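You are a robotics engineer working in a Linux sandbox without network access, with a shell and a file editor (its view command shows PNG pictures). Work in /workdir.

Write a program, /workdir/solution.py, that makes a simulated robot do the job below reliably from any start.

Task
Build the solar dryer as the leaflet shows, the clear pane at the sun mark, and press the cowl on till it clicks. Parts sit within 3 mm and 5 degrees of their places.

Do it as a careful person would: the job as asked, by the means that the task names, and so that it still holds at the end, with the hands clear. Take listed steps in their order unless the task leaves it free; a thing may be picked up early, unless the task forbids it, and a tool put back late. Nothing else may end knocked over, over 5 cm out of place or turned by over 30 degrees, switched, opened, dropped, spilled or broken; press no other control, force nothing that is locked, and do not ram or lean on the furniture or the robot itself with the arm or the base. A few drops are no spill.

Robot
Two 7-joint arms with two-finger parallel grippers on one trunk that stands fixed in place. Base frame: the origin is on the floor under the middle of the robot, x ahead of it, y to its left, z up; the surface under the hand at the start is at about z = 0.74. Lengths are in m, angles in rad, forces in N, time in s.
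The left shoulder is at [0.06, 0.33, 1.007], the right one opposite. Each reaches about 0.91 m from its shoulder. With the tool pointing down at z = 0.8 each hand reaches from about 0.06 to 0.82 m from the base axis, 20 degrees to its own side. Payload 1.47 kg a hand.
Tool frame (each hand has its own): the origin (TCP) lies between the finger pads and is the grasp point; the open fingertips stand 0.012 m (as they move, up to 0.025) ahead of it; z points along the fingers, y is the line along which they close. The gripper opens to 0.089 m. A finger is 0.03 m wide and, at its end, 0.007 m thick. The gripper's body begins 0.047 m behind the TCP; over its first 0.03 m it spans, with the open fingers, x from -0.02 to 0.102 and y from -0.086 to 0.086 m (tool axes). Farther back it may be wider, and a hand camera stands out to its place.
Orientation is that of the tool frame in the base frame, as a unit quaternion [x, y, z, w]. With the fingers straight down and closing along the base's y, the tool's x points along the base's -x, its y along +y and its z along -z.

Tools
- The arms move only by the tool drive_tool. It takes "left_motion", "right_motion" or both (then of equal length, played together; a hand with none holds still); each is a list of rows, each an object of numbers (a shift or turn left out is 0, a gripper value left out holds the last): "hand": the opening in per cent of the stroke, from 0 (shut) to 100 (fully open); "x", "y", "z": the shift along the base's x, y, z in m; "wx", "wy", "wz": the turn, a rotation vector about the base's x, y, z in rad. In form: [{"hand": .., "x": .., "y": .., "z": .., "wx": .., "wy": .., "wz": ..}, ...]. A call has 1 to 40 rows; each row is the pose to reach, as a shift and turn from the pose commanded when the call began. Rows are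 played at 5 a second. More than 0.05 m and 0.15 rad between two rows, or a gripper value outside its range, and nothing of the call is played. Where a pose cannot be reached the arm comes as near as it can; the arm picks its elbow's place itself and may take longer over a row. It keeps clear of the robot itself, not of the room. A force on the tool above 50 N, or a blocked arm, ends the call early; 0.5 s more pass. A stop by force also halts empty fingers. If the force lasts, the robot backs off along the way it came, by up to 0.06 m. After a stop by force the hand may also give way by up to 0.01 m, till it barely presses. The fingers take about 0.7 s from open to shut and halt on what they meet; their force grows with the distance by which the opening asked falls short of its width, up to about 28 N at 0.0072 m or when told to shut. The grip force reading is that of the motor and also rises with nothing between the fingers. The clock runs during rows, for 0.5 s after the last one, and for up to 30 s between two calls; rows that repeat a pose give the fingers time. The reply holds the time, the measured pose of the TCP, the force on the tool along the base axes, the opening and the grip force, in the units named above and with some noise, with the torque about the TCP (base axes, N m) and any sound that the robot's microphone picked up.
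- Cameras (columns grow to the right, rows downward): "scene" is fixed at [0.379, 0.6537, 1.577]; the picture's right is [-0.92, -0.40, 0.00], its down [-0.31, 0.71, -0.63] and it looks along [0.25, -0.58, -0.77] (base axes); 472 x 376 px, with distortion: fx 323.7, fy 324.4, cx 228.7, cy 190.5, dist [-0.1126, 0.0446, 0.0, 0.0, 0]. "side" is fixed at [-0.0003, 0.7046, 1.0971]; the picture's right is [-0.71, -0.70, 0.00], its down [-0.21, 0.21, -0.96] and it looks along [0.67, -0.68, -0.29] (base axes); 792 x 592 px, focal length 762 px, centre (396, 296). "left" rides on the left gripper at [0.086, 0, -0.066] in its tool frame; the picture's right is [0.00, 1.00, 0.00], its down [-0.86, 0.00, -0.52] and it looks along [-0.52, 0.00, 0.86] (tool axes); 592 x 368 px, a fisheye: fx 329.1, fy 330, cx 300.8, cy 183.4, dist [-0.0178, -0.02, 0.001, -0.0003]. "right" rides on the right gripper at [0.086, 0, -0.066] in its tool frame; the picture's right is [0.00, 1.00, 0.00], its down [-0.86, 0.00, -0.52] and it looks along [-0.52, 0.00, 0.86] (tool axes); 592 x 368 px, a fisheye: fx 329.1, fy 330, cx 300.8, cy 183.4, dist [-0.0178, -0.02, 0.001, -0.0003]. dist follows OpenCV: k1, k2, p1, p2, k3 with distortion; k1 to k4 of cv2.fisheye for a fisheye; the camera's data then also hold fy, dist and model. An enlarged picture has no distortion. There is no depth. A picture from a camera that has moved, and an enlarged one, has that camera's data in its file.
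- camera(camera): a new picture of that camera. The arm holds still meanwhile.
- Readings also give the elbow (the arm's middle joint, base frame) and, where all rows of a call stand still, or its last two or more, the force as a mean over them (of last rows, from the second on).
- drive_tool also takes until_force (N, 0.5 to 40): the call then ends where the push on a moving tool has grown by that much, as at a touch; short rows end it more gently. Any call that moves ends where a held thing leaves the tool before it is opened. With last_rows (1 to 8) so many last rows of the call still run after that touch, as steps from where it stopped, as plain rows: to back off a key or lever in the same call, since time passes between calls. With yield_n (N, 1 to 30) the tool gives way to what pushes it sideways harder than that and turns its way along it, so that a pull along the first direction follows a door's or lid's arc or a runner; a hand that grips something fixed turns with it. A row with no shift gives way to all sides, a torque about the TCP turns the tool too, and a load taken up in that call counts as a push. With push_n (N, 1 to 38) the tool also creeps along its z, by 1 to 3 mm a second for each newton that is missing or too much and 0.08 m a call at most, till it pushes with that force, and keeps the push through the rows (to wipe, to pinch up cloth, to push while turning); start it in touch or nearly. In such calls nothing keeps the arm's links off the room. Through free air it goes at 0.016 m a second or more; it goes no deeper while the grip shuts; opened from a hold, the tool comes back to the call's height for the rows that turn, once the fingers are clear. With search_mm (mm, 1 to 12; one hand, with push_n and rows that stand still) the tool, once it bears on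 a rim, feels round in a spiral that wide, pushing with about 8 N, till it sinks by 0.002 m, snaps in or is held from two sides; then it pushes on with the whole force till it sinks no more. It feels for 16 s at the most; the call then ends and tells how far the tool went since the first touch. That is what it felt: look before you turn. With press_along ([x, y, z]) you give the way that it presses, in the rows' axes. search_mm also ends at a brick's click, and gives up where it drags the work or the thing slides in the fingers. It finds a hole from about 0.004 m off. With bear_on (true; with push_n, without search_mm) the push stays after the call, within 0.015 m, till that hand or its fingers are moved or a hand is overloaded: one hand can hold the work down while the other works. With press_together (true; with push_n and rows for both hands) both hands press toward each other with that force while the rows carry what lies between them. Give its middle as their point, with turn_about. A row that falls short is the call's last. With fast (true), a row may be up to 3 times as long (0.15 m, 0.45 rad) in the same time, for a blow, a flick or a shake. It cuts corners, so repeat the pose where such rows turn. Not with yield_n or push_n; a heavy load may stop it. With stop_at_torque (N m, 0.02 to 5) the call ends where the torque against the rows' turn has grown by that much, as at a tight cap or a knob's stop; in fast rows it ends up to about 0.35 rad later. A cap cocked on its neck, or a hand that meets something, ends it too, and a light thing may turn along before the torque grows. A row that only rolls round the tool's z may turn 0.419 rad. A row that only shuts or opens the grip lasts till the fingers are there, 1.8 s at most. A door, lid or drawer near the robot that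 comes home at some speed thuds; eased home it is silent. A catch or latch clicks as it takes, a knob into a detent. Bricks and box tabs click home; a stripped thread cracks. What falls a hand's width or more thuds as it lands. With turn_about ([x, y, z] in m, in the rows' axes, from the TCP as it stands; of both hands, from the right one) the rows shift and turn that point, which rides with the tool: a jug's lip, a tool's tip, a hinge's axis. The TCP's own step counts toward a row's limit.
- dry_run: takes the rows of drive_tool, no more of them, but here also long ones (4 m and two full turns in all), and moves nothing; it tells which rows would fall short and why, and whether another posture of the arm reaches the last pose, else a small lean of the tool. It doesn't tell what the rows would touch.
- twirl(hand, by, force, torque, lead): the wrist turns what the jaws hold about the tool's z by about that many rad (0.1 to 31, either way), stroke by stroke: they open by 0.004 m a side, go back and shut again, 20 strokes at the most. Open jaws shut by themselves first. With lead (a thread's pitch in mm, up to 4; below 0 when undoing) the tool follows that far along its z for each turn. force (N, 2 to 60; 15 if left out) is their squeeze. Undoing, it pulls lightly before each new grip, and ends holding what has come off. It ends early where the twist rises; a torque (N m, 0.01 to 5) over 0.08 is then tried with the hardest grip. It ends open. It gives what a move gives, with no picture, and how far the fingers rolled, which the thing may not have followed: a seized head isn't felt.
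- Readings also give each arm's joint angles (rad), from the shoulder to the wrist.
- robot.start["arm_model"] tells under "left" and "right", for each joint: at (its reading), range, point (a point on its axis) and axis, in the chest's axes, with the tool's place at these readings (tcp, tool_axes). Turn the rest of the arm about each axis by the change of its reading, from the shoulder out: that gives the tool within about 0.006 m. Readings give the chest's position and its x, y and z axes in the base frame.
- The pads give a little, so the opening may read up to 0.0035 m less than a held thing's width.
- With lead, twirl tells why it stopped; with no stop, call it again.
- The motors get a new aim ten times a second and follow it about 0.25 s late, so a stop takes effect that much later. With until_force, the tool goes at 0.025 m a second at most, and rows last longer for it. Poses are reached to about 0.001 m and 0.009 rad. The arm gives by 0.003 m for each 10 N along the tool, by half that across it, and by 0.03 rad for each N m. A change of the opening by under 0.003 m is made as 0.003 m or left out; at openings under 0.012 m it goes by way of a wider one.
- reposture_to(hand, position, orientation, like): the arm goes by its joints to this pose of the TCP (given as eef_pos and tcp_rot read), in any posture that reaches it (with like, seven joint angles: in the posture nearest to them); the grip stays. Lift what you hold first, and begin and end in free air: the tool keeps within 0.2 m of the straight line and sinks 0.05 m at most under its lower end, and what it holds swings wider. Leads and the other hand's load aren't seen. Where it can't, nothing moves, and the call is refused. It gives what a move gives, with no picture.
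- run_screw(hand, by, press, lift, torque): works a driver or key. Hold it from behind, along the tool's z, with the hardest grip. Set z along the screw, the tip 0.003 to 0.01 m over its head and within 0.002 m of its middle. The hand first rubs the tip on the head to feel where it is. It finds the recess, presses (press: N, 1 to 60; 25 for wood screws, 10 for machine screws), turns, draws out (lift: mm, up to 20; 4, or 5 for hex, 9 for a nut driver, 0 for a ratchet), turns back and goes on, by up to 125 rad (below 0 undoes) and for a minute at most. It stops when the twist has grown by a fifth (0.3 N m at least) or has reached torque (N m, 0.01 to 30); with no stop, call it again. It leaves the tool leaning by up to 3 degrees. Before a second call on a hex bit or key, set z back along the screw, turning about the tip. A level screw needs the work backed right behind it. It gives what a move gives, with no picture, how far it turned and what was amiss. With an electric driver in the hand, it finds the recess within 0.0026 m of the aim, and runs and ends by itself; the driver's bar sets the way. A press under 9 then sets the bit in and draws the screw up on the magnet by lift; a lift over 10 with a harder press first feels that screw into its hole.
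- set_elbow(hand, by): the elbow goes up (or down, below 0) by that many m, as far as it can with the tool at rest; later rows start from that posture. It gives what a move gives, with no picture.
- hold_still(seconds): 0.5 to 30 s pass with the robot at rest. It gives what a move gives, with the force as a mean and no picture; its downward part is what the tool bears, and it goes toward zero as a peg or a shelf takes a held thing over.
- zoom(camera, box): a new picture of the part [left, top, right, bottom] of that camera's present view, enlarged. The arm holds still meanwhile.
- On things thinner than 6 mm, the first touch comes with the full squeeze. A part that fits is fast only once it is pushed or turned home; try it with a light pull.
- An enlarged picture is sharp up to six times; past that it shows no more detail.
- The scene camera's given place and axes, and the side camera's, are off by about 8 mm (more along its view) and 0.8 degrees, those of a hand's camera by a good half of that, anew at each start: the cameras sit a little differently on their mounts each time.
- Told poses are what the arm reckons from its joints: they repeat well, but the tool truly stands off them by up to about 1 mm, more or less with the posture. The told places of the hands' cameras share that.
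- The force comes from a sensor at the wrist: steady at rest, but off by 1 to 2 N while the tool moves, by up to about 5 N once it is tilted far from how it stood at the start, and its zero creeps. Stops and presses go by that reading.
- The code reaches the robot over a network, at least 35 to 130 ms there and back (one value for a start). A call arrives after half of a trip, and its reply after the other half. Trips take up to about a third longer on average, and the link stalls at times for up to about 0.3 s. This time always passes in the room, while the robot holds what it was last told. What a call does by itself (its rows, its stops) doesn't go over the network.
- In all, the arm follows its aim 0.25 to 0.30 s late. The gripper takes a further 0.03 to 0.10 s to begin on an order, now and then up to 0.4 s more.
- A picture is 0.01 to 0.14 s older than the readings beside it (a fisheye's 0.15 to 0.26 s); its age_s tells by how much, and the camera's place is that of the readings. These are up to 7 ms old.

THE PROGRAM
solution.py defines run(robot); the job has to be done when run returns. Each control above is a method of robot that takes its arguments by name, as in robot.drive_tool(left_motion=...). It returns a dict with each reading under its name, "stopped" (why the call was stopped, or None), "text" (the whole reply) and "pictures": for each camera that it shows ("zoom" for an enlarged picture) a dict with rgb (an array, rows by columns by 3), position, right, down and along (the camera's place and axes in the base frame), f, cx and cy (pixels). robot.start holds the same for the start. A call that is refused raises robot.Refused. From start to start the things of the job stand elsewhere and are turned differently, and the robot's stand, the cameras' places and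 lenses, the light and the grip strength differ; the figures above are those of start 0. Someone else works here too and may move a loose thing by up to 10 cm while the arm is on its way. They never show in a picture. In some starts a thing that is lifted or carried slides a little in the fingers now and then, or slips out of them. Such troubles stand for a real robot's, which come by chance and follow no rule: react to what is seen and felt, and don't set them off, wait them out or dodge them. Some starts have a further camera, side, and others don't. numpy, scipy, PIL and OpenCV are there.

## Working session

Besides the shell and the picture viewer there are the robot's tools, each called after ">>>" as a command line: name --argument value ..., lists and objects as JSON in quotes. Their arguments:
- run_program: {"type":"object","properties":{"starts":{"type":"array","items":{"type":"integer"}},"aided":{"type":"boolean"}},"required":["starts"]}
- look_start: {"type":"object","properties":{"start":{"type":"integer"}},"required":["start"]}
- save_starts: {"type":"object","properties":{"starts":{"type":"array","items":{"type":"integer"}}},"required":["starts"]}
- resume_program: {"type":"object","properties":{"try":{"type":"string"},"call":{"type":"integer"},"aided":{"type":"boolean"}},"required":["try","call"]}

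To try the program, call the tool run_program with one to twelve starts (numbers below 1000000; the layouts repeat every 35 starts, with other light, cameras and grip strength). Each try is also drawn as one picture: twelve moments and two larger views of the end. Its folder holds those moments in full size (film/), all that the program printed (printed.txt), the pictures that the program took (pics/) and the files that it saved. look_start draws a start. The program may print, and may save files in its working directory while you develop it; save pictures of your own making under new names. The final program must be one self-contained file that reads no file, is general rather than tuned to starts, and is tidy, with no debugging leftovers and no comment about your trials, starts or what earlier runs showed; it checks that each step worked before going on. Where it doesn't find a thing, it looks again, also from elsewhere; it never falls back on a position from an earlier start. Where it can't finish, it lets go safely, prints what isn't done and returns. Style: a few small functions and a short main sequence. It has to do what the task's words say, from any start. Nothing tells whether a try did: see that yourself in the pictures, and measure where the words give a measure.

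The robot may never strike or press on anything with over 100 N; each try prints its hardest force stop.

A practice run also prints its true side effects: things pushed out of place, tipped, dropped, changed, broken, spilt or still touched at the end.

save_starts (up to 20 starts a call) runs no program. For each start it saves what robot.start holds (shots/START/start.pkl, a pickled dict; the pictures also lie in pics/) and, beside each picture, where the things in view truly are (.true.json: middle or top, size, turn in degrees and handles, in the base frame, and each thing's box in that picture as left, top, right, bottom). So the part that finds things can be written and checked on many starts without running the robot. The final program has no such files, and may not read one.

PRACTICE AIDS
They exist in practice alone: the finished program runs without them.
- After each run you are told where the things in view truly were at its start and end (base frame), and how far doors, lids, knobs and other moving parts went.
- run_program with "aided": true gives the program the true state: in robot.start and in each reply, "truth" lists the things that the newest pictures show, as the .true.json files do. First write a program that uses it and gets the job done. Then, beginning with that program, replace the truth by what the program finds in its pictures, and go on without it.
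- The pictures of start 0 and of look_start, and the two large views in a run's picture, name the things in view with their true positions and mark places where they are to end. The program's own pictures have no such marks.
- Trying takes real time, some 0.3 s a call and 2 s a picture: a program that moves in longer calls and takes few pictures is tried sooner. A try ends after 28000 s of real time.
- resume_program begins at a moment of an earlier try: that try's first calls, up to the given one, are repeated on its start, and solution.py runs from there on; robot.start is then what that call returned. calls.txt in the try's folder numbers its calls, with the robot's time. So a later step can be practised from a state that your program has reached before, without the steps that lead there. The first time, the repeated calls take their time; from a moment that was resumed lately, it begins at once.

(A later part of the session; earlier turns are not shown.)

```bash
cd /workdir && cat src/6_fallen.py src/3_vision.py src/4_search.py
```

```text
# ---------------------------------------------------------------- finding a part that may lie in any way

def unexplained(bench, view, others, tints, points):
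    """How well the tints fit where these points are seen, less so where something known shows them.

    Also tells which of the points are in sight."""
    maps, table, tall, uv = colour_maps(view), bench.atlas.grid[bench.table], bench.heights > 0.07, view.project(points)
    known, seen = np.ones((len(tints), *view.image.shape[:2]), np.float32), view.sample(uv, maps["seen"])
    for canvas in known:
        view.paint(canvas, table[apply(inv(view.eye), table)[:, 2] > 0.05], 0)
    for other in sorted(others, key=lambda other: other.middle[2]):
        covered = 0 * known[0]
        for solid in other.shape.opaque:
            for canvas, value in zip([covered, *known], [1, *[float(solid.tint == tint) for tint in tints]]):
                view.paint(canvas, apply(other.pose, solid.points), value)
        in_line = view.sample(uv, covered) > 0.5
        seen[in_line] *= ~other.hides(points[in_line], view.eye[:3, 3], -0.002)
    strange = view.project(np.linspace(0, UP, 40)[:, None] * bench.heights[tall, None] + bench.atlas.grid[tall])
    known[:, *strange[view.inside(strange, 0)].astype(int).T[::-1]] = 1
    fits = sum(maps[tint] * (1 - 0.65 * cv2.dilate(canvas, np.ones((5, 5)))) for tint, canvas in zip(tints, known))
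    return view.sample(uv, np.minimum(fits, 1)), seen


class Traces:
    """How much each voxel over a part of the table looks as if the thing that is sought were there."""

    def __init__(self, bench, views, thing, x=(0.26, 1.02), y=(-0.76, 0.68), voxel=0.008):
        self.shape, self.voxel, self.random = thing.shape, voxel, np.random.default_rng(0)
        axes = [np.arange(*ends, voxel, np.float32) for ends in (x, y, (TABLE, TABLE + 0.25))]
        self.space = np.stack(np.meshgrid(*axes, indexing="ij"), -1)
        others, columns = [other for other in bench.things if other is not thing], np.vstack(self.space)
        logs, count = -0.7, 0.35
        for view in views:
            fits, seen = unexplained(bench, view, others, thing.shape.tints, columns)
            logs, count = logs + seen * np.log(fits + 0.1), count + seen
        volume = np.exp(logs / count) * bench.table[bench.atlas.cells(columns[:, 0])][:, None]
        for other in others:
            near = np.linalg.norm(columns[:, 0, :2] - other.pose[:2, 3], axis=1) < other.shape.radius
            points = apply(inv(other.pose), columns[near])
            inside = np.any([solid.heights(points).max(-1) < -0.003 for solid in other.shape.solids], axis=0)
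            volume[near] = np.where(inside, -0.3, volume[near])
        self.volume = volume.reshape(self.space.shape[:3])
        self.body, self.core = self.points_in(thing.shape.opaque, 80), self.points_in(thing.shape.solids[:1], 30)

    def points_in(self, solids, count):
        area = sum(solid.area for solid in solids)
        return np.vstack([0.92 * self.random.choice(solid.points, round(count * solid.area / area))
                          + 0.08 * solid.points.mean(0) for solid in solids]) - self.shape.middle

    def at(self, points, turns, middles):
        placed = np.einsum("nij,kj->ink", turns.as_matrix(), points) + (middles - self.space[0, 0, 0]).T[..., None]
        return map_coordinates(self.volume, placed / self.voxel, order=1, mode="grid-constant", cval=-0.3)

    def scores(self, turns, middles):
        """High where the thing lies in the traces, low down, and sticks in nothing else."""
        return (self.at(self.body, turns, middles).mean(1) - 2 * (middles[:, 2] - TABLE)
                + np.minimum(self.at(self.core, turns, middles), 0).mean(1))

    def score(self, T):
        return max(0, self.at(self.body, Rotation.from_matrix([T[:3, :3]]), apply(T, [self.shape.middle])).mean())

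    def hunt(self, apart, lever=0.0, count=1500):
        """Lets many copies of the thing settle into the traces. Returns the best poses that lie apart."""
        random, weights = self.random, np.maximum(self.volume.ravel(), 1e-3) ** 6
        turns = Rotation.from_euler("zxz", random.integers([4, 4, 360], size=(count, 3)) * [90, 90, 1], True)
        middles = (random.choice(self.space.reshape(-1, 3), count, p=weights / weights.sum())
                   - turns.apply(random.choice(self.body, count)))
        scores, found = self.scores(turns, middles), []
        for scale in np.geomspace(1, 0.05, 100):
            new_turns = Rotation.from_rotvec(scale * random.normal(size=(count, 3)) * [0.2, 0.2, 0.4]) * turns
            new_middles = middles + scale * random.normal(size=(count, 3)) * [0.02, 0.02, 0.01]
            new = self.scores(new_turns, new_middles)
            better = new > scores
            turns[better], middles[better], scores[better] = new_turns[better], new_middles[better], new[better]
        marks = np.hstack([middles, lever * turns.apply(UP)])
        for _ in range(5):
            best = scores.argmax()
            found.append(pose(middles[best], turns[best].as_rotvec()) @ pose(-self.shape.middle))
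            scores[np.linalg.norm(marks - marks[best], axis=1) < apart] = -9
        return found


def fit_any_way(views, thing, scene, poses, weight=lambda T: 1):
    """Fits the thing from each of the poses, and then turned over in the ways that look alike. Returns the score."""
    shape = thing.shape

    def score(by):
        along = 20 if shape is POST else by
        fitted = fit(views, thing, scene, (by, by, along, by, by, by), thing.pose @ pose(shape.middle))
        above = ramp(apply(thing.pose, shape.points)[:, 2].min() - TABLE, -0.015, -0.002)
        upright = 1 - lean_of(thing.pose) / (900 if shape in (STONE, SIEVE, ROOF) else 9000)
        return fitted * weight(thing.pose) * above * upright

    best = likeliest(thing, poses, lambda: score(6))
    flips = [thing.pose @ turned(shape.middle, (over, 0, 0)) @ flat(yaw=turn) for over in (0, 180)
             for turn in range(0, 360, 360 if shape in ROUND else 360 // max(2, shape.alike))]
    likeliest(thing, flips, lambda: (score(3) - 0.55 * best) * len(all_profiles(views, [thing], scene, np.eye(4), 1)[0]))
    turn_right_way(views, thing, scene)
    return score(2)


def examine(bench, views, thing):
    """Finds in close pictures how the thing lies near its supposed place. Returns the score."""
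    reach, middle = thing.shape.extent + 0.035, thing.shape.middle
    around = [(c - reach, c + reach) for c in apply(thing.pose, thing.shape.bulk)[:2]]
    traces = Traces(bench, views, thing, *around, min(reach / 28, 0.005))
    poses = [*traces.hunt(0.012, 0.03), thing.pose]
    if thing.shape is POST:
        poses += [T @ flat(yaw=np.degrees(np.arctan2(T[2, 1], T[2, 0]))) for T in poses]
    if thing.shape is PANE:
        poses += [poses[0] @ turned(PANE.bulk, (roll, 0, 0)) for roll in range(12, 360, 12)]
    if thing.shape in ROUND:
        poses += [flat(*apply(poses[0], middle), yaw) @ pose(w=(np.radians(lean), 0, 0)) @ pose(-middle)
                  for lean, yaw in [(0, 0), (180, 0), *itertools.product((60, 90, 157), range(0, 360, 30))]]
    return fit_any_way(views, thing, bench.things, poses, traces.score)


def stances(seat):
    """The poses that a part can have in a slot. In the stand a post may also lean on the slot's rim."""
    leans = [14 * flat(yaw=yaw)[:3, 0] for yaw in range(0, 360, 45) if seat.carrier.shape is STAND]
    return [seat.pose] + [raised(seat.pose @ turned(UP * 0.006, lean), 0.003) for lean in leans]


def fit_stance(views, thing, scene, seat):
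    def score():
        return fit(views, thing, scene, (3, 3, 3, 3, 3, 3)) * (1 - 0.2 * (angle(seat.pose, thing.pose) > 7))

    return likeliest(thing, stances(seat), score)


def find_loose(bench, views, thing):
    """Finds a part wherever and however it lies. Returns whether it was found."""
    homes = [seat for seat in (thing.origin, thing.seat) if seat and seat.carrier]
    for post in bench.all(POST) if thing.shape is POST else []:
        if post.carrier and post.carrier.shape is STAND:
            fit_stance(views, post, bench.things, post.origin)
    traces, found = Traces(bench, views, thing), []

    def home():
        return next((seat.carrier for seat in homes if distance(seat.pose, thing.pose) < 0.008), None)

    def odds():
        """It is likeliest to be in its slot or its seat, or else near where it was last seen."""
        gone = 0 if thing.last_seen is None else np.linalg.norm((thing.pose - thing.last_seen)[:2, 3])
        return 1.5 if home() else 1 - 0.3 * ramp(gone, 0.2, 0.5)

    def note(edges):
        found.append(((edges + 0.2) * traces.score(thing.pose) * odds(), thing.pose))

    for thing.pose in [*traces.hunt(0.02 + thing.shape.radius / 4), Atlas(views).search(thing, bench.things, 1)[0][1]]:
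        note(fit(views, thing, bench.things, (8,) * 6, pose(thing.middle)))
    for seat in homes:
        note(fit_stance(views, thing, bench.things, seat))
    best, place = 0.2, np.eye(4)
    for _, thing.pose in sorted(found, key=lambda each: -each[0])[:3]:
        bulk = apply(thing.pose, thing.shape.bulk)
        points = bulk + box(1, 1, 0.2) * (thing.shape.extent + 0.015)
        views = list(look_around(bench, bench.nearest_arm(thing), bulk, points, STATIONS[2:5]))
        score = examine(bench, views, thing) * odds() if views else 0
        if score > best:
            best, place = score, level(thing.pose) if thing.stands else thing.pose
        if best > 0.29:
            break
    thing.pose = place
    thing.attach(home())
    return not thing.lost


# ---------------------------------------------------------------- fitting a shape to the edges in pictures

def edges_in_sight(things, scene, eye):
    """The edge points of these things that nothing hides from the eye, and their directions."""
    edges = [(thing.pose, thing.shape.edges_from(apply(inv(thing.pose), eye))) for thing in things]
    points = np.vstack([apply(T, e[:, :3]) for T, e in edges])
    directions = np.vstack([e[:, 3:] @ T[:3, :3].T for T, e in edges])
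    rays = (points - eye) / np.linalg.norm(points - eye, axis=1, keepdims=True)
    seen = np.abs((rays * directions).sum(1)) < 0.99
    for thing in {*things, *scene}:
        seen[seen] = ~thing.hides(points[seen], eye, -0.0003 if thing in things else 0.001)
    return points[seen], directions[seen]


def edge_profiles(view, things, scene, about, reach):
    """For each edge point in the picture: how it moves with a twist, and the contrast across it.

    Both are counted in pixels, or in steps of 0.4 mm where the pixels are finer than that."""
    points, directions = edges_in_sight(things, scene + view.hands, view.eye[:3, 3])
    uv = view.project(points)
    points, directions, uv = (a[view.inside(uv)] for a in (points, directions, uv))
    if not len(uv):
        return np.zeros((0, 6)), np.zeros((0, 4 * reach + 1))
    slope = np.stack([view.project(points + 1e-5 * axis) - uv for axis in np.eye(3)], -1) / 1e-5
    along = np.einsum("nij,nj->ni", slope, directions)
    along /= np.linalg.norm(along, axis=1, keepdims=True)
    across = along[:, ::-1] * [-1, 1]
    slope = np.einsum("ni,nij->nj", across, slope)
    unit = np.maximum(1, 0.0004 * np.linalg.norm(slope, axis=1, keepdims=True))
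    along, across, slope = along * unit, across * unit, slope / unit
    moves = np.hstack([slope @ about[:3, :3], np.cross(points - about[:3, 3], slope) @ about[:3, :3]])
    steps = np.arange(-2 * reach - 2, 2 * reach + 3)[None, :, None] / 2
    strip = np.mean([view.sample((uv + k * along)[:, None] + steps * across[:, None]) for k in range(-3, 4)], axis=0)
    contrast = np.linalg.norm(strip[:, 4:] - strip[:, :-4], axis=2)
    return moves, contrast / (2 * np.median(contrast) + 3)


def best_twist(moves, contrast, spread):
    """The twist within the spread that lays the most edge points on contrast."""
    random, reach = np.random.default_rng(0), contrast.shape[1] // 2
    strength = (contrast ** 2 / (contrast ** 2 + 4)).astype(np.float32)
    leaders, rows = np.zeros((1, 6)), np.arange(len(moves))
    for scale in (1, 0.2, 0.07):
        twists = leaders[random.integers(len(leaders), size=3000)] + random.uniform(-scale, scale, (3000, 6)) * spread
        twists[0] = leaders[0]
        shifts = 2 * twists @ moves.T
        blur = 1 + 2 * int(0.1 * scale * np.abs(moves * spread).sum(1).mean())
        columns = np.clip(np.rint(shifts).astype(int) + reach, 0, 2 * reach)
        score = cv2.dilate(strength, np.ones((1, blur)))[rows, columns].mean(1)
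        leaders = twists[np.argsort(0.01 * ((twists / spread) ** 2).sum(1) - score)[:12]]
    return leaders[0]


def nearest_edges(contrast):
    """The offset (pixels) of the nearest clear edge in each profile, and whether there is one."""
    offsets = (np.arange(1, contrast.shape[1] - 1) - contrast.shape[1] // 2) / 2
    before, here, after = contrast[:, :-2], contrast[:, 1:-1], contrast[:, 2:]
    peaks = np.where((here >= before) & (here > after), np.minimum(here, 6), 0)
    rows, best = np.arange(len(here)), np.argmax(peaks / (1 + (offsets / 1.5) ** 2), 1)
    a, b, c = before[rows, best], here[rows, best], after[rows, best]
    return offsets[best] + np.clip((a - c) / (a - 2 * b + c - 1e-9), -1, 1) / 4, peaks[rows, best] > 1.2


def all_profiles(views, things, scene, about, reach):
    return [np.vstack(part) for part in zip(*[edge_profiles(view, things, scene, about, reach) for view in views])]


def agreement(views, things, scene):
    """About the share of the edge points in sight that lie on an edge in the pictures."""
    offsets, clear = nearest_edges(all_profiles(views, things, scene, np.eye(4), 4)[1])
    return (clear / (1 + offsets ** 4)).sum() / (len(clear) + 10)


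def fit(views, thing, scene, spread, about=None, riders=False):
    """Moves the thing onto its edges, by up to the spread (mm, degrees) along the axes of `about`."""
    things = [thing] + [t for t in scene if riders and t is not thing and t.rides_on(thing)]
    spread = np.r_[np.array(spread[:3]) * MM, np.radians(spread[3:])] + 1e-6
    about = thing.pose if about is None else about
    first, twist = inv(about) @ thing.pose, np.zeros(6)

    def profiles(reach):
        thing.pose = about @ pose(twist[:3], twist[3:]) @ first
        return all_profiles(views, things, scene, about @ pose(twist[:3]), reach)

    widest = np.abs(profiles(1)[0] * spread).sum(1).max(initial=0)
    for scale in (1, 0.25):
        moves, contrast = profiles(int(np.clip(scale * widest, 3, 120)))
        if len(moves) < 12:
            return 0.0
        twist += best_twist(moves, contrast, spread * scale)
    for slack in (1.5, 1.0, 0.6, 0.5, 0.5):
        moves, contrast = profiles(4)
        offsets, clear = nearest_edges(contrast)
        weighted = moves.T * clear / (1 + (offsets / slack) ** 2) ** 2
        prior = 4 / spread ** 2
        twist += np.linalg.solve(weighted @ moves + np.diag(prior), weighted @ offsets - prior * twist)
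    thing.pose = about @ pose(twist[:3], twist[3:]) @ first
    return agreement(views, things, scene)


def likeliest(thing, poses, score):
    """Tries the thing at each pose, and leaves it as it was when the score was highest. Returns that score."""
    tried = []
    for T in poses:
        thing.pose = T
        tried.append((score(), thing.pose))
    best, thing.pose = max(tried, key=lambda each: each[0])
    return best


def turn_right_way(views, thing, scene):
    """Turns a thing to the way round that its marks show, if they show it clearly."""
    if not thing.shape.marks:
        return
    others = [other for other in scene if other is not thing]
    poses = [thing.pose @ flat(yaw=360 * k / thing.shape.alike) for k in range(thing.shape.alike)]
    scores = [agreement(views, [Thing(thing.shape.marks, T)], others) for T in poses]
    margin = 0.04 if thing.shape is THERMOMETER and np.ptp(scores) > 0.15 else 0.2 * scores[0] + 0.08
    if max(scores) > scores[0] + margin:
        thing.pose = poses[np.argmax(scores)]


# ---------------------------------------------------------------- searching by colour

def ramp(x, zero, one):
    return np.clip((x - zero) / (one - zero), 0, 1)


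def colour_maps(view):
    """How well each pixel fits each colour, judged against the green of the table, and whether a hand covers it."""
    logs = np.log(cv2.GaussianBlur(view.image, (0, 0), 0.7) + 4)
    soft = cv2.GaussianBlur(logs, (0, 0), 0.8)
    greenness = 2 * soft[..., 1] - soft[..., 0] - soft[..., 2]
    r, g, b = np.moveaxis(soft - np.median(soft[greenness > np.percentile(greenness, 85)], axis=0), -1, 0)
    light, r, b = (r + g + b) / 3, r - g, b - g
    grain = cv2.GaussianBlur(np.abs(logs - cv2.GaussianBlur(logs, (0, 0), 2.5)).mean(2), (0, 0), 2.5)
    green, plain = ramp(np.hypot(r, b), 0.17, 0.09), ramp(np.hypot(r - 0.18, b - 0.19), 0.18, 0.1)
    maps = dict(green=green, grey=plain * ramp(light, -0.35, -0.1), white=plain * ramp(light, 0.25, 0.6),
                dark=plain * ramp(light, 0.0, -0.2), black=(1 - green) * ramp(light, -0.45, -0.7),
                speckled=plain * ramp(grain, 0.04, 0.09) * ramp(light, -0.5, -0.2),
                red=ramp(r, 0.55, 0.7) * ramp(b, -0.15, -0.05),
                wood=ramp(r - b, 0.15, 0.28) * ramp(r, 0.72, 0.6) * ramp(b, -0.65, -0.45),
                yellow=ramp(b, -0.35, -0.6), seen=np.ones_like(r))
    maps["plain"] = 1 - np.max([maps[colour] for colour in ("green", "red", "wood", "yellow")], axis=0)
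    for hand in view.hands:
        for solid in hand.shape.opaque:
            view.paint(maps["seen"], apply(hand.pose, solid.points), 0)
    maps["seen"] = cv2.erode(maps["seen"], np.ones((9, 9)), borderValue=0)
    return maps


class Atlas:
    """Level cuts through what some pictures show of a part of the table."""
    CELL, RIM = 0.004, 44

    def __init__(self, views, x=(0.26, 1.02), y=(-0.76, 0.68)):
        self.views, self.maps = views, [colour_maps(view) for view in views]
        rim = self.RIM * self.CELL
        self.grid = np.stack(np.meshgrid(*[np.arange(a - rim, b + rim, self.CELL) for a, b in (x, y)], [TABLE],
                                         indexing="ij"), -1)[:, :, 0].astype(np.float32)

    def samples(self, colour, height):
        """For each picture: how well the colour fits each cell at this height, and whether the cell is seen."""
        cuts = (view.project(self.grid + UP * height) for view in self.views)
        return np.stack([[view.sample(uv, maps[name]) for name in (colour, "seen")]
                         for view, uv, maps in zip(self.views, cuts, self.maps)], axis=1)

    def layer(self, colour, height):
        """The mean fit of a colour ("!" for its absence) over the pictures that see each cell at this height."""
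        if colour[0] == "!":
            return 1 - self.layer(colour[1:], height)
        fits, seen = self.samples(colour, height)
        return ((fits * seen).sum(0) + 0.025) / (seen.sum(0) + 0.05)

    def scores(self, thing, scene):
        """How well the colours of the thing and its riders fit at each cell, and the best turn there."""
        riders = [rider for rider in {thing, *scene} if rider.rides_on(thing)]
        roofs = [rider for rider in riders if rider.shape is ROOF]
        marks = [(colour, apply(inv(thing.pose) @ rider.pose, points))
                 for rider in roofs or riders for colour, points in rider.shape.colours]
        rows, columns = np.array(self.grid.shape[:2]) - 2 * self.RIM
        yaws = np.arange(0, 180 if len(marks) == len(thing.shape.colours) else 360, 4)
        yaws = yaws[:1] if thing.shape in ROUND else yaws
        logs, layers = np.zeros((len(yaws), rows, columns), np.float32), functools.cache(self.layer)
        for colour, points in marks:
            layer = layers(colour, round(points[:, 2].mean(), 3))
            for total, yaw in zip(logs, yaws):
                cells = np.rint(apply(flat(yaw=yaw), points[::1 + len(points) // 33])[:, :2] / self.CELL).astype(int)
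                total += np.log(sum(layer[i:i + rows, j:j + columns] for i, j in cells + self.RIM) / len(cells) + 0.02)
        return np.exp(logs.max(0) / len(marks)), yaws[logs.argmax(0)]

    def search(self, thing, scene, count):
        """The best few places for the thing that no other thing takes up, each with its score."""
        scores, yaws = self.scores(thing, scene)
        places, found = self.grid[self.RIM:-self.RIM, self.RIM:-self.RIM], []
        for other in scene:
            if not other.rides_on(thing) and not other.carrier:
                scores[other.covers(places, 0.0)] = 0
        for _ in range(count):
            cell = np.unravel_index(scores.argmax(), scores.shape)
            found.append((scores[cell], flat(*places[cell], yaws[cell])))
            scores[np.linalg.norm(places - places[cell], axis=-1) < 0.03] = 0
        return found

    def ground(self, scene):
        """Which cells are table, and how high the strange things on them may be (below 0 before the table)."""
        def bare(height):
            return self.samples("green", height).prod(0).max(0) > 0.5

        def opened(mask, size):
            return cv2.morphologyEx(mask.astype(np.uint8), cv2.MORPH_OPEN, np.ones((size, size)))

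        cloth = opened(bare(0), 9)
        table = cv2.fillConvexPoly(0 * cloth, cv2.convexHull(cv2.findNonZero(cloth)), 1)
        strange = cv2.erode(table, np.ones((7, 7))) & ~bare(0)
        for thing in scene:
            strange[thing.covers(self.grid, 0.02)] = 0
        strange, heights = opened(strange, 5), np.zeros(table.shape, np.float32)
        for height in np.arange(0.02, 0.29, 0.02):
            heights[strange > 0] = height
            strange = opened(strange & ~bare(height), 3)
        before = (np.cumsum(cv2.dilate(table, np.ones((5, 5))), axis=0) == 0) & table.any(0)
        return table > 0, np.where(before, np.float32(-0.2), cv2.dilate(heights, np.ones((5, 5))))

    def cells(self, points):
        index = np.rint((points[..., :2] - self.grid[0, 0, :2]) / self.CELL).astype(int)
        return tuple(np.moveaxis(np.clip(index, 0, np.array(self.grid.shape[:2]) - 1), -1, 0))
```

```bash
cd /workdir && cat dev/debug.py dev/build.sh dev/off.py dev/l.sh dev/c.py dev/t22.py dev/t27.py; ls; ls runs 2>/dev/null | tail -20
```

```text
# ================================================================ development only
import pickle as _pk, re as _re, traceback as _tb
np.set_printoptions(precision=2, suppress=True, linewidth=200)
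_S = SimpleNamespace(n=0, t=0.0, truth=None, bench=None, hook=None, rec=None)
def show(T): return ' '.join(f'{v:.1f}' for v in np.r_[T[:3, 3] * 1000, np.degrees(Rotation.from_matrix(T[:3, :3]).as_euler('xyz'))])
_LOG = []
import builtins as _bi
def log(*a): _LOG.append(' '.join(str(x) for x in (f'[{_S.n} {_S.t:.0f}s]', *a)))
def print(*a): log('!!', *a); _bi.print(f'[{_S.n}]', *a, flush=True)
class Recorder:
    def __init__(s, robot):
        s.robot, s.start, s.Refused = robot, robot.start, robot.Refused
        s.items = []; s.dump(('start', {}, robot.start))
    def dump(s, item):
        name, kw, r = item
        if isinstance(r, dict) and name != 'start' and r.get('pictures'):
            r = dict(r, pictures={k: {a: b for a, b in p.items() if a != 'rgb'} for k, p in r['pictures'].items()})
        s.items.append((name, kw, r))
    def __getattr__(s, name):
        def call(**kw):
            _S.n += 1
            try: r = getattr(s.robot, name)(**kw)
            except s.Refused as e:
                s.dump((name, kw, str(e))); log('REFUSED', name, str(e)[:150]); raise
            s.dump((name, kw, r)); _S.t = r.get('t', _S.t); _S.truth = r.get('truth')
            if r.get('stopped'): 'changed by as much' in r['stopped'] or log('  stopped:', str(r['stopped'])[:150])
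            for l in r['text'].split('\n'):
                if not _re.match(r'(t|left_|right_|chest|left joints|right joints|stopped in row)', l) and name not in ('camera', 'zoom'): log('  TEXT', l[:170])
            for k in r:
                if 'sound' in k and r[k]: log('  SOUND', r[k])
            return r
        return call
def _wrap(name, before=None, after=None):
    f = globals()[name]
    def g(*a, **k):
        c = before(*a, **k) if before else None
        r = f(*a, **k)
        if after: after(r, c, *a, **k)
        return r
    globals()[name] = g
def _fit_after(r, c, views, thing, scene, spread, about=None, riders=False):
    A = c if about is None else about
    _S.fits[-1].update(score=r, result=thing.pose)
    if spread != ROUGHLY and len(views) < 6 and _S.n > 42 and not _S.quiet: log(f'    fit#{len(_S.fits) - 1}', thing.shape.name, '+' * riders, ''.join(v.arm.side[0] for v in views), f'{r:.2f} d=', show(inv(A) @ thing.pose @ inv(c) @ A))
_S.fits = []; _S.quiet = False; _S.pics = 0
_pic = Arm.picture
def _picture(self, *a, **k):
    v = _pic(self, *a, **k); _S.pics += 1; v.n = _S.pics; return v
Arm.picture = _picture
def _fit_before(views, thing, scene, spread, about=None, riders=False):
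    ts = list(scene) + [thing] * (thing not in scene)
    _S.fits.append(dict(n=_S.n, views=[dict(n=v.n, side=v.arm.side, eye=v.eye, lens={k: x for k, x in v.lens.items() if k != 'rgb'}, hands=[(h.pose, h.shape.points[:, 1].max(), getattr(h, 'w', 0.089)) for h in v.hands]) for v in views],
        scene=[(t.shape.name, t.pose, ts.index(t.carrier) if t.carrier in ts else None) for t in ts], thing=ts.index(thing), spread=spread, about=about, riders=riders))
    return thing.pose.copy()
_hand = Arm.hand
def _hand2(self, T=None, width=None):
    h = _hand(self, T, width); h.w = round(float(np.clip(self.width if width is None else width, 0, STROKE)), 3); return h
Arm.hand = _hand2
_wrap('fit', _fit_before, _fit_after)
_wrap('spot', lambda b, at, t, *a, **k: t.pose.copy(), lambda r, c, b, at, t, *a, **k: log('  spot', t.shape.name, f'{r:.2f}', show(t.pose), f'moved {distance(c, t.pose) * 1000:.0f}'))
def _lk(r, c, thing, poses, score):
    _S.quiet = False
    if len(_S.fits) > c[0]: log(f'    fit#{c[0]}.. best', thing.shape.name, f'{r:.2f} d=', show(inv(c[1]) @ thing.pose))
def _lk0(thing, poses, score): _S.quiet = True; return len(_S.fits), thing.pose.copy()
_wrap('likeliest', _lk0, _lk)
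_wrap('calibrate', None, lambda r, c, b, arm: log('calibrate', arm.side, r, show(arm.eye_error), '| base', show(b.base.pose)))
def _plan(r, c, b, things, seat, *a):
    if not r: return log('  plan', seat and seat.name, None)
    p = r.thing.pose @ r.grip.pose; q = seat.stations(r.turn)[-1] @ r.grip.pose if seat else p
    log('  plan', seat and seat.name, r.arm.side, f'cost {r.cost:.2f} pick', (p[:3, 3] * 1000).round(), f'hd {yaw_of(p):.0f} tilt {180 - lean_of(p):.0f} put', (q[:3, 3] * 1000).round(), f'hd {yaw_of(q):.0f}')
_wrap('choose', None, _plan)
_wrap('choose_site', None, lambda r, c, b: log('site', show(r[0].pose), [t.shape.name for t in r[2]]))
_wrap('mount', lambda b, seat, *a: log('MOUNT', seat.name))
_wrap('close_on', None, lambda r, c, b, p: log('  took, width', p.arm.width))
_wrap('draw_out', None, lambda r, c, arm, t, u: log(f'  drawn load {arm.load - u:.2f}'))
_wrap('lookouts', None, lambda r, c, *a: log('  lookout', len(r), r and show(r[0])))
def _in(r, c, p, goal, *a): log('  IN', p.seat.name, r, 'rel goal', show(inv(goal) @ p.thing.pose), 'F', p.arm.reading('contact_force'), 'calls', _S.n - c)
_wrap('lower_in', lambda *a: _S.n, _in); _wrap('slide_in', lambda *a: _S.n, _in)
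_wrap('is_seated', None, lambda r, c, b, p: log('  SEATED', p.seat.name, r, show(inv(p.seat.pose @ p.turn) @ p.thing.pose)))
_wrap('press_cowl', None, lambda r, c, b, p: log('  PRESS', r))
_wrap('carrying_way', None, lambda r, c, b, arm, t, goal: log('  way', *[(T[:3, 3] * 1000).round().astype(int) for T in r]))
def _truth(t):
    c = [x for x in _S.truth or [] if t.shape.name.split()[-1] in x['name']]
    m = t.corners.mean(0)
    return min(([(np.array(x['centre']) * 1000).round(), 'tilt', x['tilt'], 'yaw', x['yaw']] for x in c), key=lambda x: np.linalg.norm(x[0] - m * 1000), default='?')
_wrap('examine', lambda b, v, t: (len(_S.fits), t.middle), lambda r, c, b, v, t: log(f'  examine#{c[0]}', t.shape.name, f'{r:.2f} from', (c[1] * 1000).round(), 'to', (t.middle * 1000).round(), f'lean {lean_of(t.pose):.0f}'))
_wrap('find_loose', None, lambda r, c, b, v, t: log('  FOUND', t.shape.name, r, (t.corners.mean(0) * 1000).round(), f'lean {lean_of(t.pose):.0f} yaw {yaw_of(t.pose):.0f} truth', *_truth(t)))
_wrap('choose_meeting', None, lambda r, c, b, t, s: log('  meet', r.arm.side, 'seat', bool(r.seat), f'cost {r.cost:.2f}', show(r.place), 'grip', show(r.grip.pose)))
_wrap('hand_over', None, lambda r, c, b, t, s: log('  HANDED to', t.carrier.side, t.carrier.width))
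_S.ground = None
def _stock(r, c, b, v): _S.ground = (b.table, b.heights)
_wrap('take_stock', None, _stock)
_run = run
def run(robot):
    rec = Recorder(robot)
    try: _run(rec)
    except Exception: print('EXC', _tb.format_exc()[-400:])
    with open('rec.pkl', 'wb') as f: _pk.dump(dict(calls=rec.items, fits=_S.fits, ground=_S.ground), f)
    log('END')
    with open('log.txt', 'w') as f: f.write('\n'.join(_LOG) + '\n')
#!/bin/bash
cd /workdir; cat src/[1-9]_*.py > solution.py
if [ "$1" != final ]; then cat dev/debug.py >> solution.py; [ -n "$1" ] && cat "$1" >> solution.py; fi
python -c "import ast;ast.parse(open('/workdir/solution.py').read())" && python -m pyflakes solution.py 2>/dev/null; wc -l solution.py
import pickle,glob,sys,types
src=''.join(open(f).read()+'\n' for f in sorted(glob.glob('/workdir/src/[1-9]_*.py')))
exec(compile(src,'sol','exec'),globals())
np.set_printoptions(precision=2,suppress=True,linewidth=200)
class FakeRobot:
    def __init__(s,start): s.start=start
def loadrun(f):
    d=pickle.load(open(f,'rb')); r=FakeRobot(d['start'])
    d['arms']={h:Arm(r,h) for h in('left','right')}
    d['S']=[View(p,d['arms'][h]) for h,p in d['survey']]
    d['C']=[View(p,d['arms'][h]) for h,p in d['cal']]
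    return d
RUNS=sorted(glob.glob('/workdir/runs/*/data.pkl'))
def tile(ims,cols,out='/workdir/dev/m.png'):
    ims=[np.clip(i,0,255).astype(np.uint8) for i in ims]; ims=[np.dstack([i]*3) if i.ndim==2 else i[...,::-1] for i in ims]
    H=max(i.shape[0] for i in ims);W=max(i.shape[1] for i in ims)
    ims=[np.pad(i,((0,H-i.shape[0]),(0,W-i.shape[1]),(0,0))) for i in ims]
    while len(ims)%cols: ims.append(ims[0]*0)
    cv2.imwrite(out,np.vstack([np.hstack(ims[i:i+cols]) for i in range(0,len(ims),cols)]))
def overlay(view, things, scene=(), scale=1):
    im=np.clip(view.image*(110/view.image.mean())**.7,0,255).astype(np.uint8)
    if scale!=1: im=cv2.resize(im,None,fx=scale,fy=scale,interpolation=cv2.INTER_CUBIC)
    eye=view.eye[:3,3]
    for t in things:
        P=apply(t.pose,t.shape.edges_from(apply(inv(t.pose),eye))[:,:3]); seen=np.ones(len(P),bool)
        for o in {*scene,t,*view.hands}: seen&=~o.hides(P,eye,-0.0003 if o is t else 0.001)
        for u in (view.project(P[seen])+.5)*scale-.5:
            if abs(u).max()<5000: cv2.circle(im,tuple(int(x) for x in np.round(u*16)),12,(0,255,255),-1,cv2.LINE_AA,4)
    return im
def truths(d,name): return [t for t in d['truth'] if name in t['name']]
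def tpose(t): return flat(*t['centre'][:2],t['foot_top_z'][0],t['yaw'])
def calib(arm, views, base):
    marks, start = BASE.corners, base.pose
    seen=[]
    for v in views:
        base.pose=start
        s1=fit([v],base,[base],(20,20,12,.5,.5,4))
        s2=fit([v],base,[base],(3,3,3,2,2,1))
        seen.append((v,v.project(base.corners),s2))
    def res(x):
        T=start@flat(x[6],x[7],0,x[8])
        return np.concatenate([(v.project(apply(T,marks),v.told@pose(x[:3],x[3:6]))-uv).ravel() for v,uv,s in seen]+[x[:6]/0.01])
    r=least_squares(res,np.zeros(9),loss='soft_l1',x_scale='jac'); x=r.x
    arm.eye_error=pose(x[:3],x[3:6]); base.pose=start@flat(x[6],x[7],0,x[8])
def show(T): return np.r_[T[:3,3]*1000,np.degrees(Rotation.from_matrix(T[:3,:3]).as_euler('xyz'))].round(2)
def parfit(views, make, params, T0, others=(), reaches=(14,10,6,4,3,3), free=(3,3,3,1,1,1)):
    """make(**params)->Shape ; per-view pose + shared params"""
    names=list(params); x=np.r_[[params[k] for k in names],np.zeros(6*len(views))].astype(float); K=len(names)
    x0=x[:K].copy(); sig=np.tile(np.r_[np.array(free[:3])*MM,np.radians(free[3:])],len(views))
    T0=T0 if isinstance(T0,list) else [T0]*len(views)
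    def Tv(x,i): y=x[K+6*i:K+6*i+6]; return T0[i]@pose(y[:3],y[3:])
    cache={}
    def sh(x):
        k=tuple(x[:K])
        if k not in cache: cache[k]=make(**dict(zip(names,x[:K])))
        return cache[k]
    def pts(x,i):
        T=Tv(x,i); e=sh(x).edges_from(apply(inv(T0[i]),views[i].eye[:3,3])); return apply(T,e[:,:3]),e[:,3:]@T[:3,:3].T
    for reach in reaches:
        M=[]
        for i,v in enumerate(views):
            P,D=pts(x,i); t=Thing(sh(x),Tv(x,i)); eye=v.eye[:3,3]; uv=v.project(P)
            seen=v.inside(uv)&~t.hides(P,eye,-.0003)
            for o in [*others,*v.hands]: seen&=~o.hides(P,eye,.001)
            al=v.project(P+1e-5*D)-uv; al/=np.linalg.norm(al,axis=1,keepdims=True); ac=al[:,::-1]*[-1,1]
            steps=np.arange(-2*reach-2,2*reach+3)[None,:,None]/2
            strip=np.mean([v.sample((uv+k*al)[:,None]+steps*ac[:,None]) for k in range(-3,4)],0)
            c=np.linalg.norm(strip[:,4:]-strip[:,:-4],axis=2); off=(np.arange(1,c.shape[1]-1)-c.shape[1]//2)/2
            pk=np.where((c[:,1:-1]>=c[:,:-2])&(c[:,1:-1]>c[:,2:]),np.minimum(c[:,1:-1],40),0)
            b=np.argmax(pk/(1+(off/(reach/2))**2),1); r=np.arange(len(b))
            a_,b_,c_=c[r,b],c[r,b+1],c[r,b+2]; o=off[b]+np.clip((a_-c_)/(a_-2*b_+c_-1e-9),-1,1)/4
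            M.append((uv+ac*o[:,None],ac,seen&(pk[r,b]>7)))
        def f(x): return np.concatenate([((v.project(pts(x,i)[0])-q)*n).sum(1)[ok] for i,(v,(q,n,ok)) in enumerate(zip(views,M))]+[x[K:]/sig,(x[:K]-x0)/8])
        r=least_squares(f,x,loss='cauchy',f_scale=max(.4,reach/6),x_scale='jac',max_nfev=15,diff_step=None); x=r.x
    print({k:round(float(v),2) for k,v in zip(names,x)},'med',np.median(abs(r.fun)).round(2),'inl',(abs(r.fun)<1).mean().round(2))
    for i in range(len(views)): print('   ',show(inv(T0[i])@Tv(x,i)))
    return [overlay(v,[Thing(sh(x),Tv(x,i))],others) for i,v in enumerate(views)]
def fixed_line(a,b,pitch=5):
    a,b=np.array(a,float),np.array(b,float); L=np.linalg.norm(b-a); n=10
    return np.hstack([a+(b-a)*((np.arange(n)[:,None]+.75)/(n+.5)),np.tile((b-a)/L,(n,1))])
import json
def loadpic(png,arm):
    j=json.load(open(png[:-4]+'.json')); j['rgb']=cv2.imread(png)[...,::-1].copy(); return View(j,arm)
def shot(s):
    st=pickle.load(open(f'/workdir/shots/{s}/start.pkl','rb')); r=FakeRobot(st); TT={}
    for c in ['scene','side','left','right']:
        try:
            for x in json.load(open(f'/workdir/shots/{s}/pics/000_{c}.true.json'))['things']: TT[x['name'],tuple(x['centre'])]=x
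        except FileNotFoundError: pass
    return {'truth':list(TT.values()),'arms':{h:Arm(r,h) for h in('left','right')},'start':st}
import os
if os.path.exists('/workdir/dev/m.png'): os.remove('/workdir/dev/m.png')
def truth_scene(d):
    S=[]
    for shape,n in((BASE,'dryer base'),(STONE,'heat stone'),(SIEVE,'drying sieve'),(ROOF,'dryer roof'),(PIPE,'chimney pipe'),(COWL,'chimney cowl'),(THERMOMETER,'stem thermo')):
        S+=[Thing(shape,tpose(t)) for t in truths(d,n)]
    P=sorted(truths(d,'post'),key=lambda t:t['centre'][0]); c=np.mean([t['centre'] for t in P],0)
    st=Thing(STAND,flat(c[0],c[1],TABLE,P[2]['yaw'])); S+=[st]+[Thing(s,l,st) for s,l in STAND_SLOTS]
    pn=truths(d,'clear')[0]; rk=Thing(RACK,flat(*pn['centre'][:2],TABLE,pn['yaw'])@flat(0,.026)); S+=[rk]+[Thing(s,l,rk) for s,l in RACK_SLOTS]
    return S
def vtcp(v): return v.told@inv(v.arm.mount)
SH={v.name:v for v in list(globals().values()) if isinstance(v,Shape)}
def rundir(r):
    return r if '/' in str(r) else sorted(glob.glob(f'/workdir/runs/*{r}'))[-1]
import functools as _ft
@_ft.cache
def rec(r): return pickle.load(open(rundir(r)+'/rec.pkl','rb'))
def picfiles(r): return sorted([f for f in glob.glob(rundir(r)+'/pics/*.png') if '/000_' not in f],key=lambda f:int(f.split('/')[-1].split('_')[0]))
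def getfit(r,k,after=False):
    f=rec(r)['fits'][k]; views=[]
    for v in f['views']:
        rgb=cv2.imread(picfiles(r)[v['n']-1])[...,::-1]
        V=View(dict(v['lens'],rgb=rgb),SimpleNamespace(eye_error=np.eye(4),side=v['side'])); V.told=v['eye']; V.n=v['n']
        V.hands=[Thing(hand_shape(w),T) for T,_,w in v['hands']]; views.append(V)
    ts=[Thing(SH[n],T.copy()) for n,T,c in f['scene']]
    for t,(n,T,c) in zip(ts,f['scene']):
        if c is not None: t.attach(ts[c])
    th=ts[f['thing']]
    if after: th.pose=f['result']
    return SimpleNamespace(views=views,thing=th,scene=ts,spread=f['spread'],about=f['about'],riders=f['riders'],score=f['score'],result=f['result'],n=f['n'])
def fitpics(r,k,scale=1,after=True,all=False):
    f=getfit(r,k,after); T=f.scene if all else [t for t in f.scene if t is f.thing or f.riders and t.rides_on(f.thing)]
    return [overlay(v,T,f.scene,scale) for v in f.views]
def getbench(r,k):
    f=getfit(r,k); b=Bench(FakeRobot(rec(r)['calls'][0][2])); b.things=f.scene; b.atlas=Atlas([]); g=rec(r).get('ground')
    if g is None: g=Atlas(f.views).ground(f.scene)
    b.table,b.heights=g
    return b,f
def crop(view,thing,scene,half=70,scale=2,over=True):
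    im=overlay(view,[thing] if over else [],scene,scale); c=view.project(thing.middle[None])[0]*scale
    return cv2.getRectSubPix(im,(2*half*scale,2*half*scale),tuple(float(x) for x in c))
def bestview(views,thing):
    return min(views,key=lambda v:np.linalg.norm(v.project(thing.middle[None])[0]-[296,150]))
#!/bin/bash
# usage: l.sh run [from-call] [to-call] : compact log
d=$(ls -d /workdir/runs/*$1 | tail -1)
awk -v a=${2:-0} -v b=${3:-99999} '{n=substr($1,2)+0; if ($1 !~ /^\[/ || (n>=a && n<=b)) print}' $d/log.txt | cut -c1-150 | sed 's/  */ /g; s/-0\.0\b/0/g; s/ 0\.0\b/ 0/g'
# usage: c.py run from to : calls with readings
import pickle,glob,sys,numpy as np
np.set_printoptions(precision=1,suppress=True,linewidth=200)
d=pickle.load(open(sorted(glob.glob(f'/workdir/runs/*{sys.argv[1]}'))[-1]+'/rec.pkl','rb'))['calls']
for i in range(int(sys.argv[2]),min(len(d),int(sys.argv[3])+1)):
    n,k,r=d[i]
    if isinstance(r,str) or 't' not in r: print(i,n,k.get('camera',''),r if isinstance(r,str) else ''); continue
    s=k.get('hand') or ('left' if 'left_motion' in k else 'right'); rows=k.get(s+'_motion')
    c=''
    if rows: e=rows[-1]; c=f"{len(rows)}r d={np.array([e.get(a,0) for a in 'xyz'])*1000} w={np.degrees([e.get(a,0) for a in('wx','wy','wz')])} "+(f"h={e['hand']:.0f} " if 'hand' in e else '')+' '.join(f'{a}={b}' for a,b in k.items() if 'motion' not in a)
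    print(i,f"{r['t']:.0f}s",n[:5],s[0],c,'->',np.array(r[s+'_eef_pos'])*1000,'F',np.array(r[s+'_contact_force']),'T',(np.array(r[s+'_torque'])*100).round(),f"w {r[s+'_width']*1000:.1f}",'STOP' if r['stopped'] else '', r['text'] if len(sys.argv)>4 else '')
exec(open('/workdir/dev/t5.py').read().split("if __name__")[0])
# chains of hand-overs when only one arm serves the seat
pf=plans_for; only=[None]
def plans_for(arm,thing,grip,seat):
    return pf(arm,thing,grip,seat) if seat is None or only[0] in (None,arm.side) else iter(())
def sim(shape,k,side,want):
    b=mk(4); b.base.pose=flat(.52,-.05,TABLE,-90); seats=leaflet(b); only[0]=want
    b.things=[t for t in b.things if t.root is b.base or t.shape is shape or t.root.shape in(RACK,STAND) or t.shape is ROOF or b.base.gap(t)>0.02]
    for seat in seats:
        t=[t for t in b.all(seat.shape) if t not in [e.part for e in seats]]
        if seat.shape is shape: t=t[0]; break
        if t: t=t[0]; t.carrier=seat.carrier; t.local=seat.local; seat.part=t
    G=GRIPS[shape]+SPARE_GRIPS.get(shape,[]); g=G[k%len(G)]; arm=b.arms[side]
    t.carrier,t.local,t.grip=arm,inv(g.held),g; t0=time.time(); out=[shape.name,k%len(G),'GRIP' if k%len(G)<len(GRIPS[shape]) else 'spare',arm.side[0],'want',want]
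    p=choose(b,[t],seat)
    for _ in range(6):
        if p and p.seat: out+=['OK']; break
        try: p=choose_meeting(b,t,seat)
        except Trouble as e: out+=[str(e)]; break
        t.carrier,t.local,t.grip=p.arm,inv(p.grip.held),p.grip
        out+=[f'> {p.arm.side[0]} {p.cost:.1f} {(p.grip.pose[:3,3]*1000).round().astype(int)}']
    else: out+=['LOOP']
    print(*out,f'{time.time()-t0:.0f}s',flush=True)
for n in sys.argv[1:]:
    shape=globals()[n]
    for k,side,want in ((2,0,'right'),(2,1,'left'),(-1,0,'left'),(-1,0,'right'),(-10,1,'left'),(-7,0,'left')):
        sim(shape,k,side,want)
__name__='x'; exec(open('/workdir/dev/t26.py').read())
fails=[('026_start50',388,getfit('026_start50',388).result)]+pickle.load(open('/workdir/dev/fails_post.pkl','rb')); ims=[]
for r,k,T in fails[int(sys.argv[1])::2]:
    b,g=getbench(r,k); t=g.thing; t.carrier=None; t.pose=T; t0=time.time()
    p=choose_stroke(b,t); print(t.shape.name,t.middle,p and (p.arm.side,round(p.cost,2),p.shift,round(180-lean_of(p.start))),f'{time.time()-t0:.0f}s',flush=True)
dev
pics
runs
shots
solution.py
src
start0
024_start43
024_start46
024_start47
024_start6
025_start48
025_start49
025_start50
025_start51
025_start52
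025_start53
025_start54
025_start72
026_start50
026_start52
026_start53
026_start73
026_start76
026_start78
026_start81
026_start84
```

```bash
cd /workdir && dev/build.sh && dev/l.sh 026_start50 560 700 | grep -v "fit#" | tail -50; ls dev/*.py | tr '\n' ' '
```

```text
2286 solution.py
[561 1022s] IN roof True rel goal 0.2 -0.4 0.6 0 -0.1 -0.1 F [ 0.4 0.2 -1.8] calls 7
[566 1026s] SEATED roof True 0.5 -0.4 0.5 0 -0.1 0
[567 1031s] MOUNT pipe
[567 1031s] plan pipe right cost 0.21 pick [ 765. -305. 802.] hd 54 tilt 26 put [502. -51. 971.] hd 64
[570 1040s] plan pipe right cost 0.06 pick [ 764. -305. 802.] hd 54 tilt 26 put [502. -51. 971.] hd 64
[575 1049s] took, width 0.0336
[576 1051s] way [ 764 -305 967] [ 693 -178 967] [ 693 -178 967] [ 623 -132 967] [ 623 -132 1019] [ 502 -51 1019]
[577 1053s] stopped: stopped in row 5 (right hand): the held thing left the tool; the commanded pose is now the measured one
[577 1053s] TEXT heard: thud
[577 1053s] !! Trying again: the pipe slipped out.
[606 1106s] examine#342 pipe 0.44 from [ 817. -310. 755.] to [ 816. -310. 754.] lean 91
[606 1106s] FOUND pipe True [ 816. -310. 754.] lean 91 yaw -103 truth [ 816. -310. 757.] tilt 90 yaw 77.0
[606 1106s] MOUNT pipe
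[606 1106s] plan pipe None
[606 1106s] plan None None
[606 1106s] !! Trying again: the pipe is out of reach.
[632 1163s] examine#398 pipe 0.49 from [ 817. -310. 755.] to [ 816. -310. 757.] lean 90
[632 1163s] FOUND pipe True [ 816. -310. 757.] lean 90 yaw -103 truth [ 816. -310. 757.] tilt 90 yaw 77.0
[632 1163s] MOUNT pipe
[632 1163s] plan pipe None
[632 1163s] plan None None
[632 1163s] !! Trying again: the pipe is out of reach.
[658 1225s] examine#454 pipe 0.51 from [ 817. -310. 755.] to [ 816. -310. 756.] lean 90
[658 1225s] FOUND pipe True [ 816. -310. 756.] lean 90 yaw -103 truth [ 816. -310. 757.] tilt 90 yaw 77.0
[658 1225s] MOUNT pipe
[658 1225s] plan pipe None
[658 1225s] plan None None
[658 1225s] !! Trying again: the pipe is out of reach.
[684 1287s] examine#510 pipe 0.52 from [ 817. -310. 755.] to [ 816. -310. 757.] lean 90
[684 1287s] FOUND pipe True [ 816. -310. 757.] lean 90 yaw 77 truth [ 816. -310. 757.] tilt 90 yaw 77.0
[684 1287s] MOUNT pipe
[684 1287s] plan pipe None
[684 1287s] plan None None
[684 1287s] !! Trying again: the pipe is out of reach.
dev/c.py dev/cal0.py dev/cal1.py dev/debug.py dev/ed.py dev/exp_collect.py dev/j.py dev/kin.py dev/leaf.py dev/lib0.py dev/m.py dev/meas1.py dev/meas2.py dev/mont.py dev/off.py dev/p.py dev/r5.py dev/t1.py dev/t10.py dev/t11.py dev/t12.py dev/t13.py dev/t14.py dev/t15.py dev/t16.py dev/t17.py dev/t18.py dev/t19.py dev/t2.py dev/t20.py dev/t21.py dev/t22.py dev/t23.py dev/t24.py dev/t25.py dev/t26.py dev/t27.py dev/t3.py dev/t4.py dev/t5.py dev/t6.py dev/t7.py dev/t8.py dev/t9.py dev/tab.py dev/v.py dev/vis0.py 
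```

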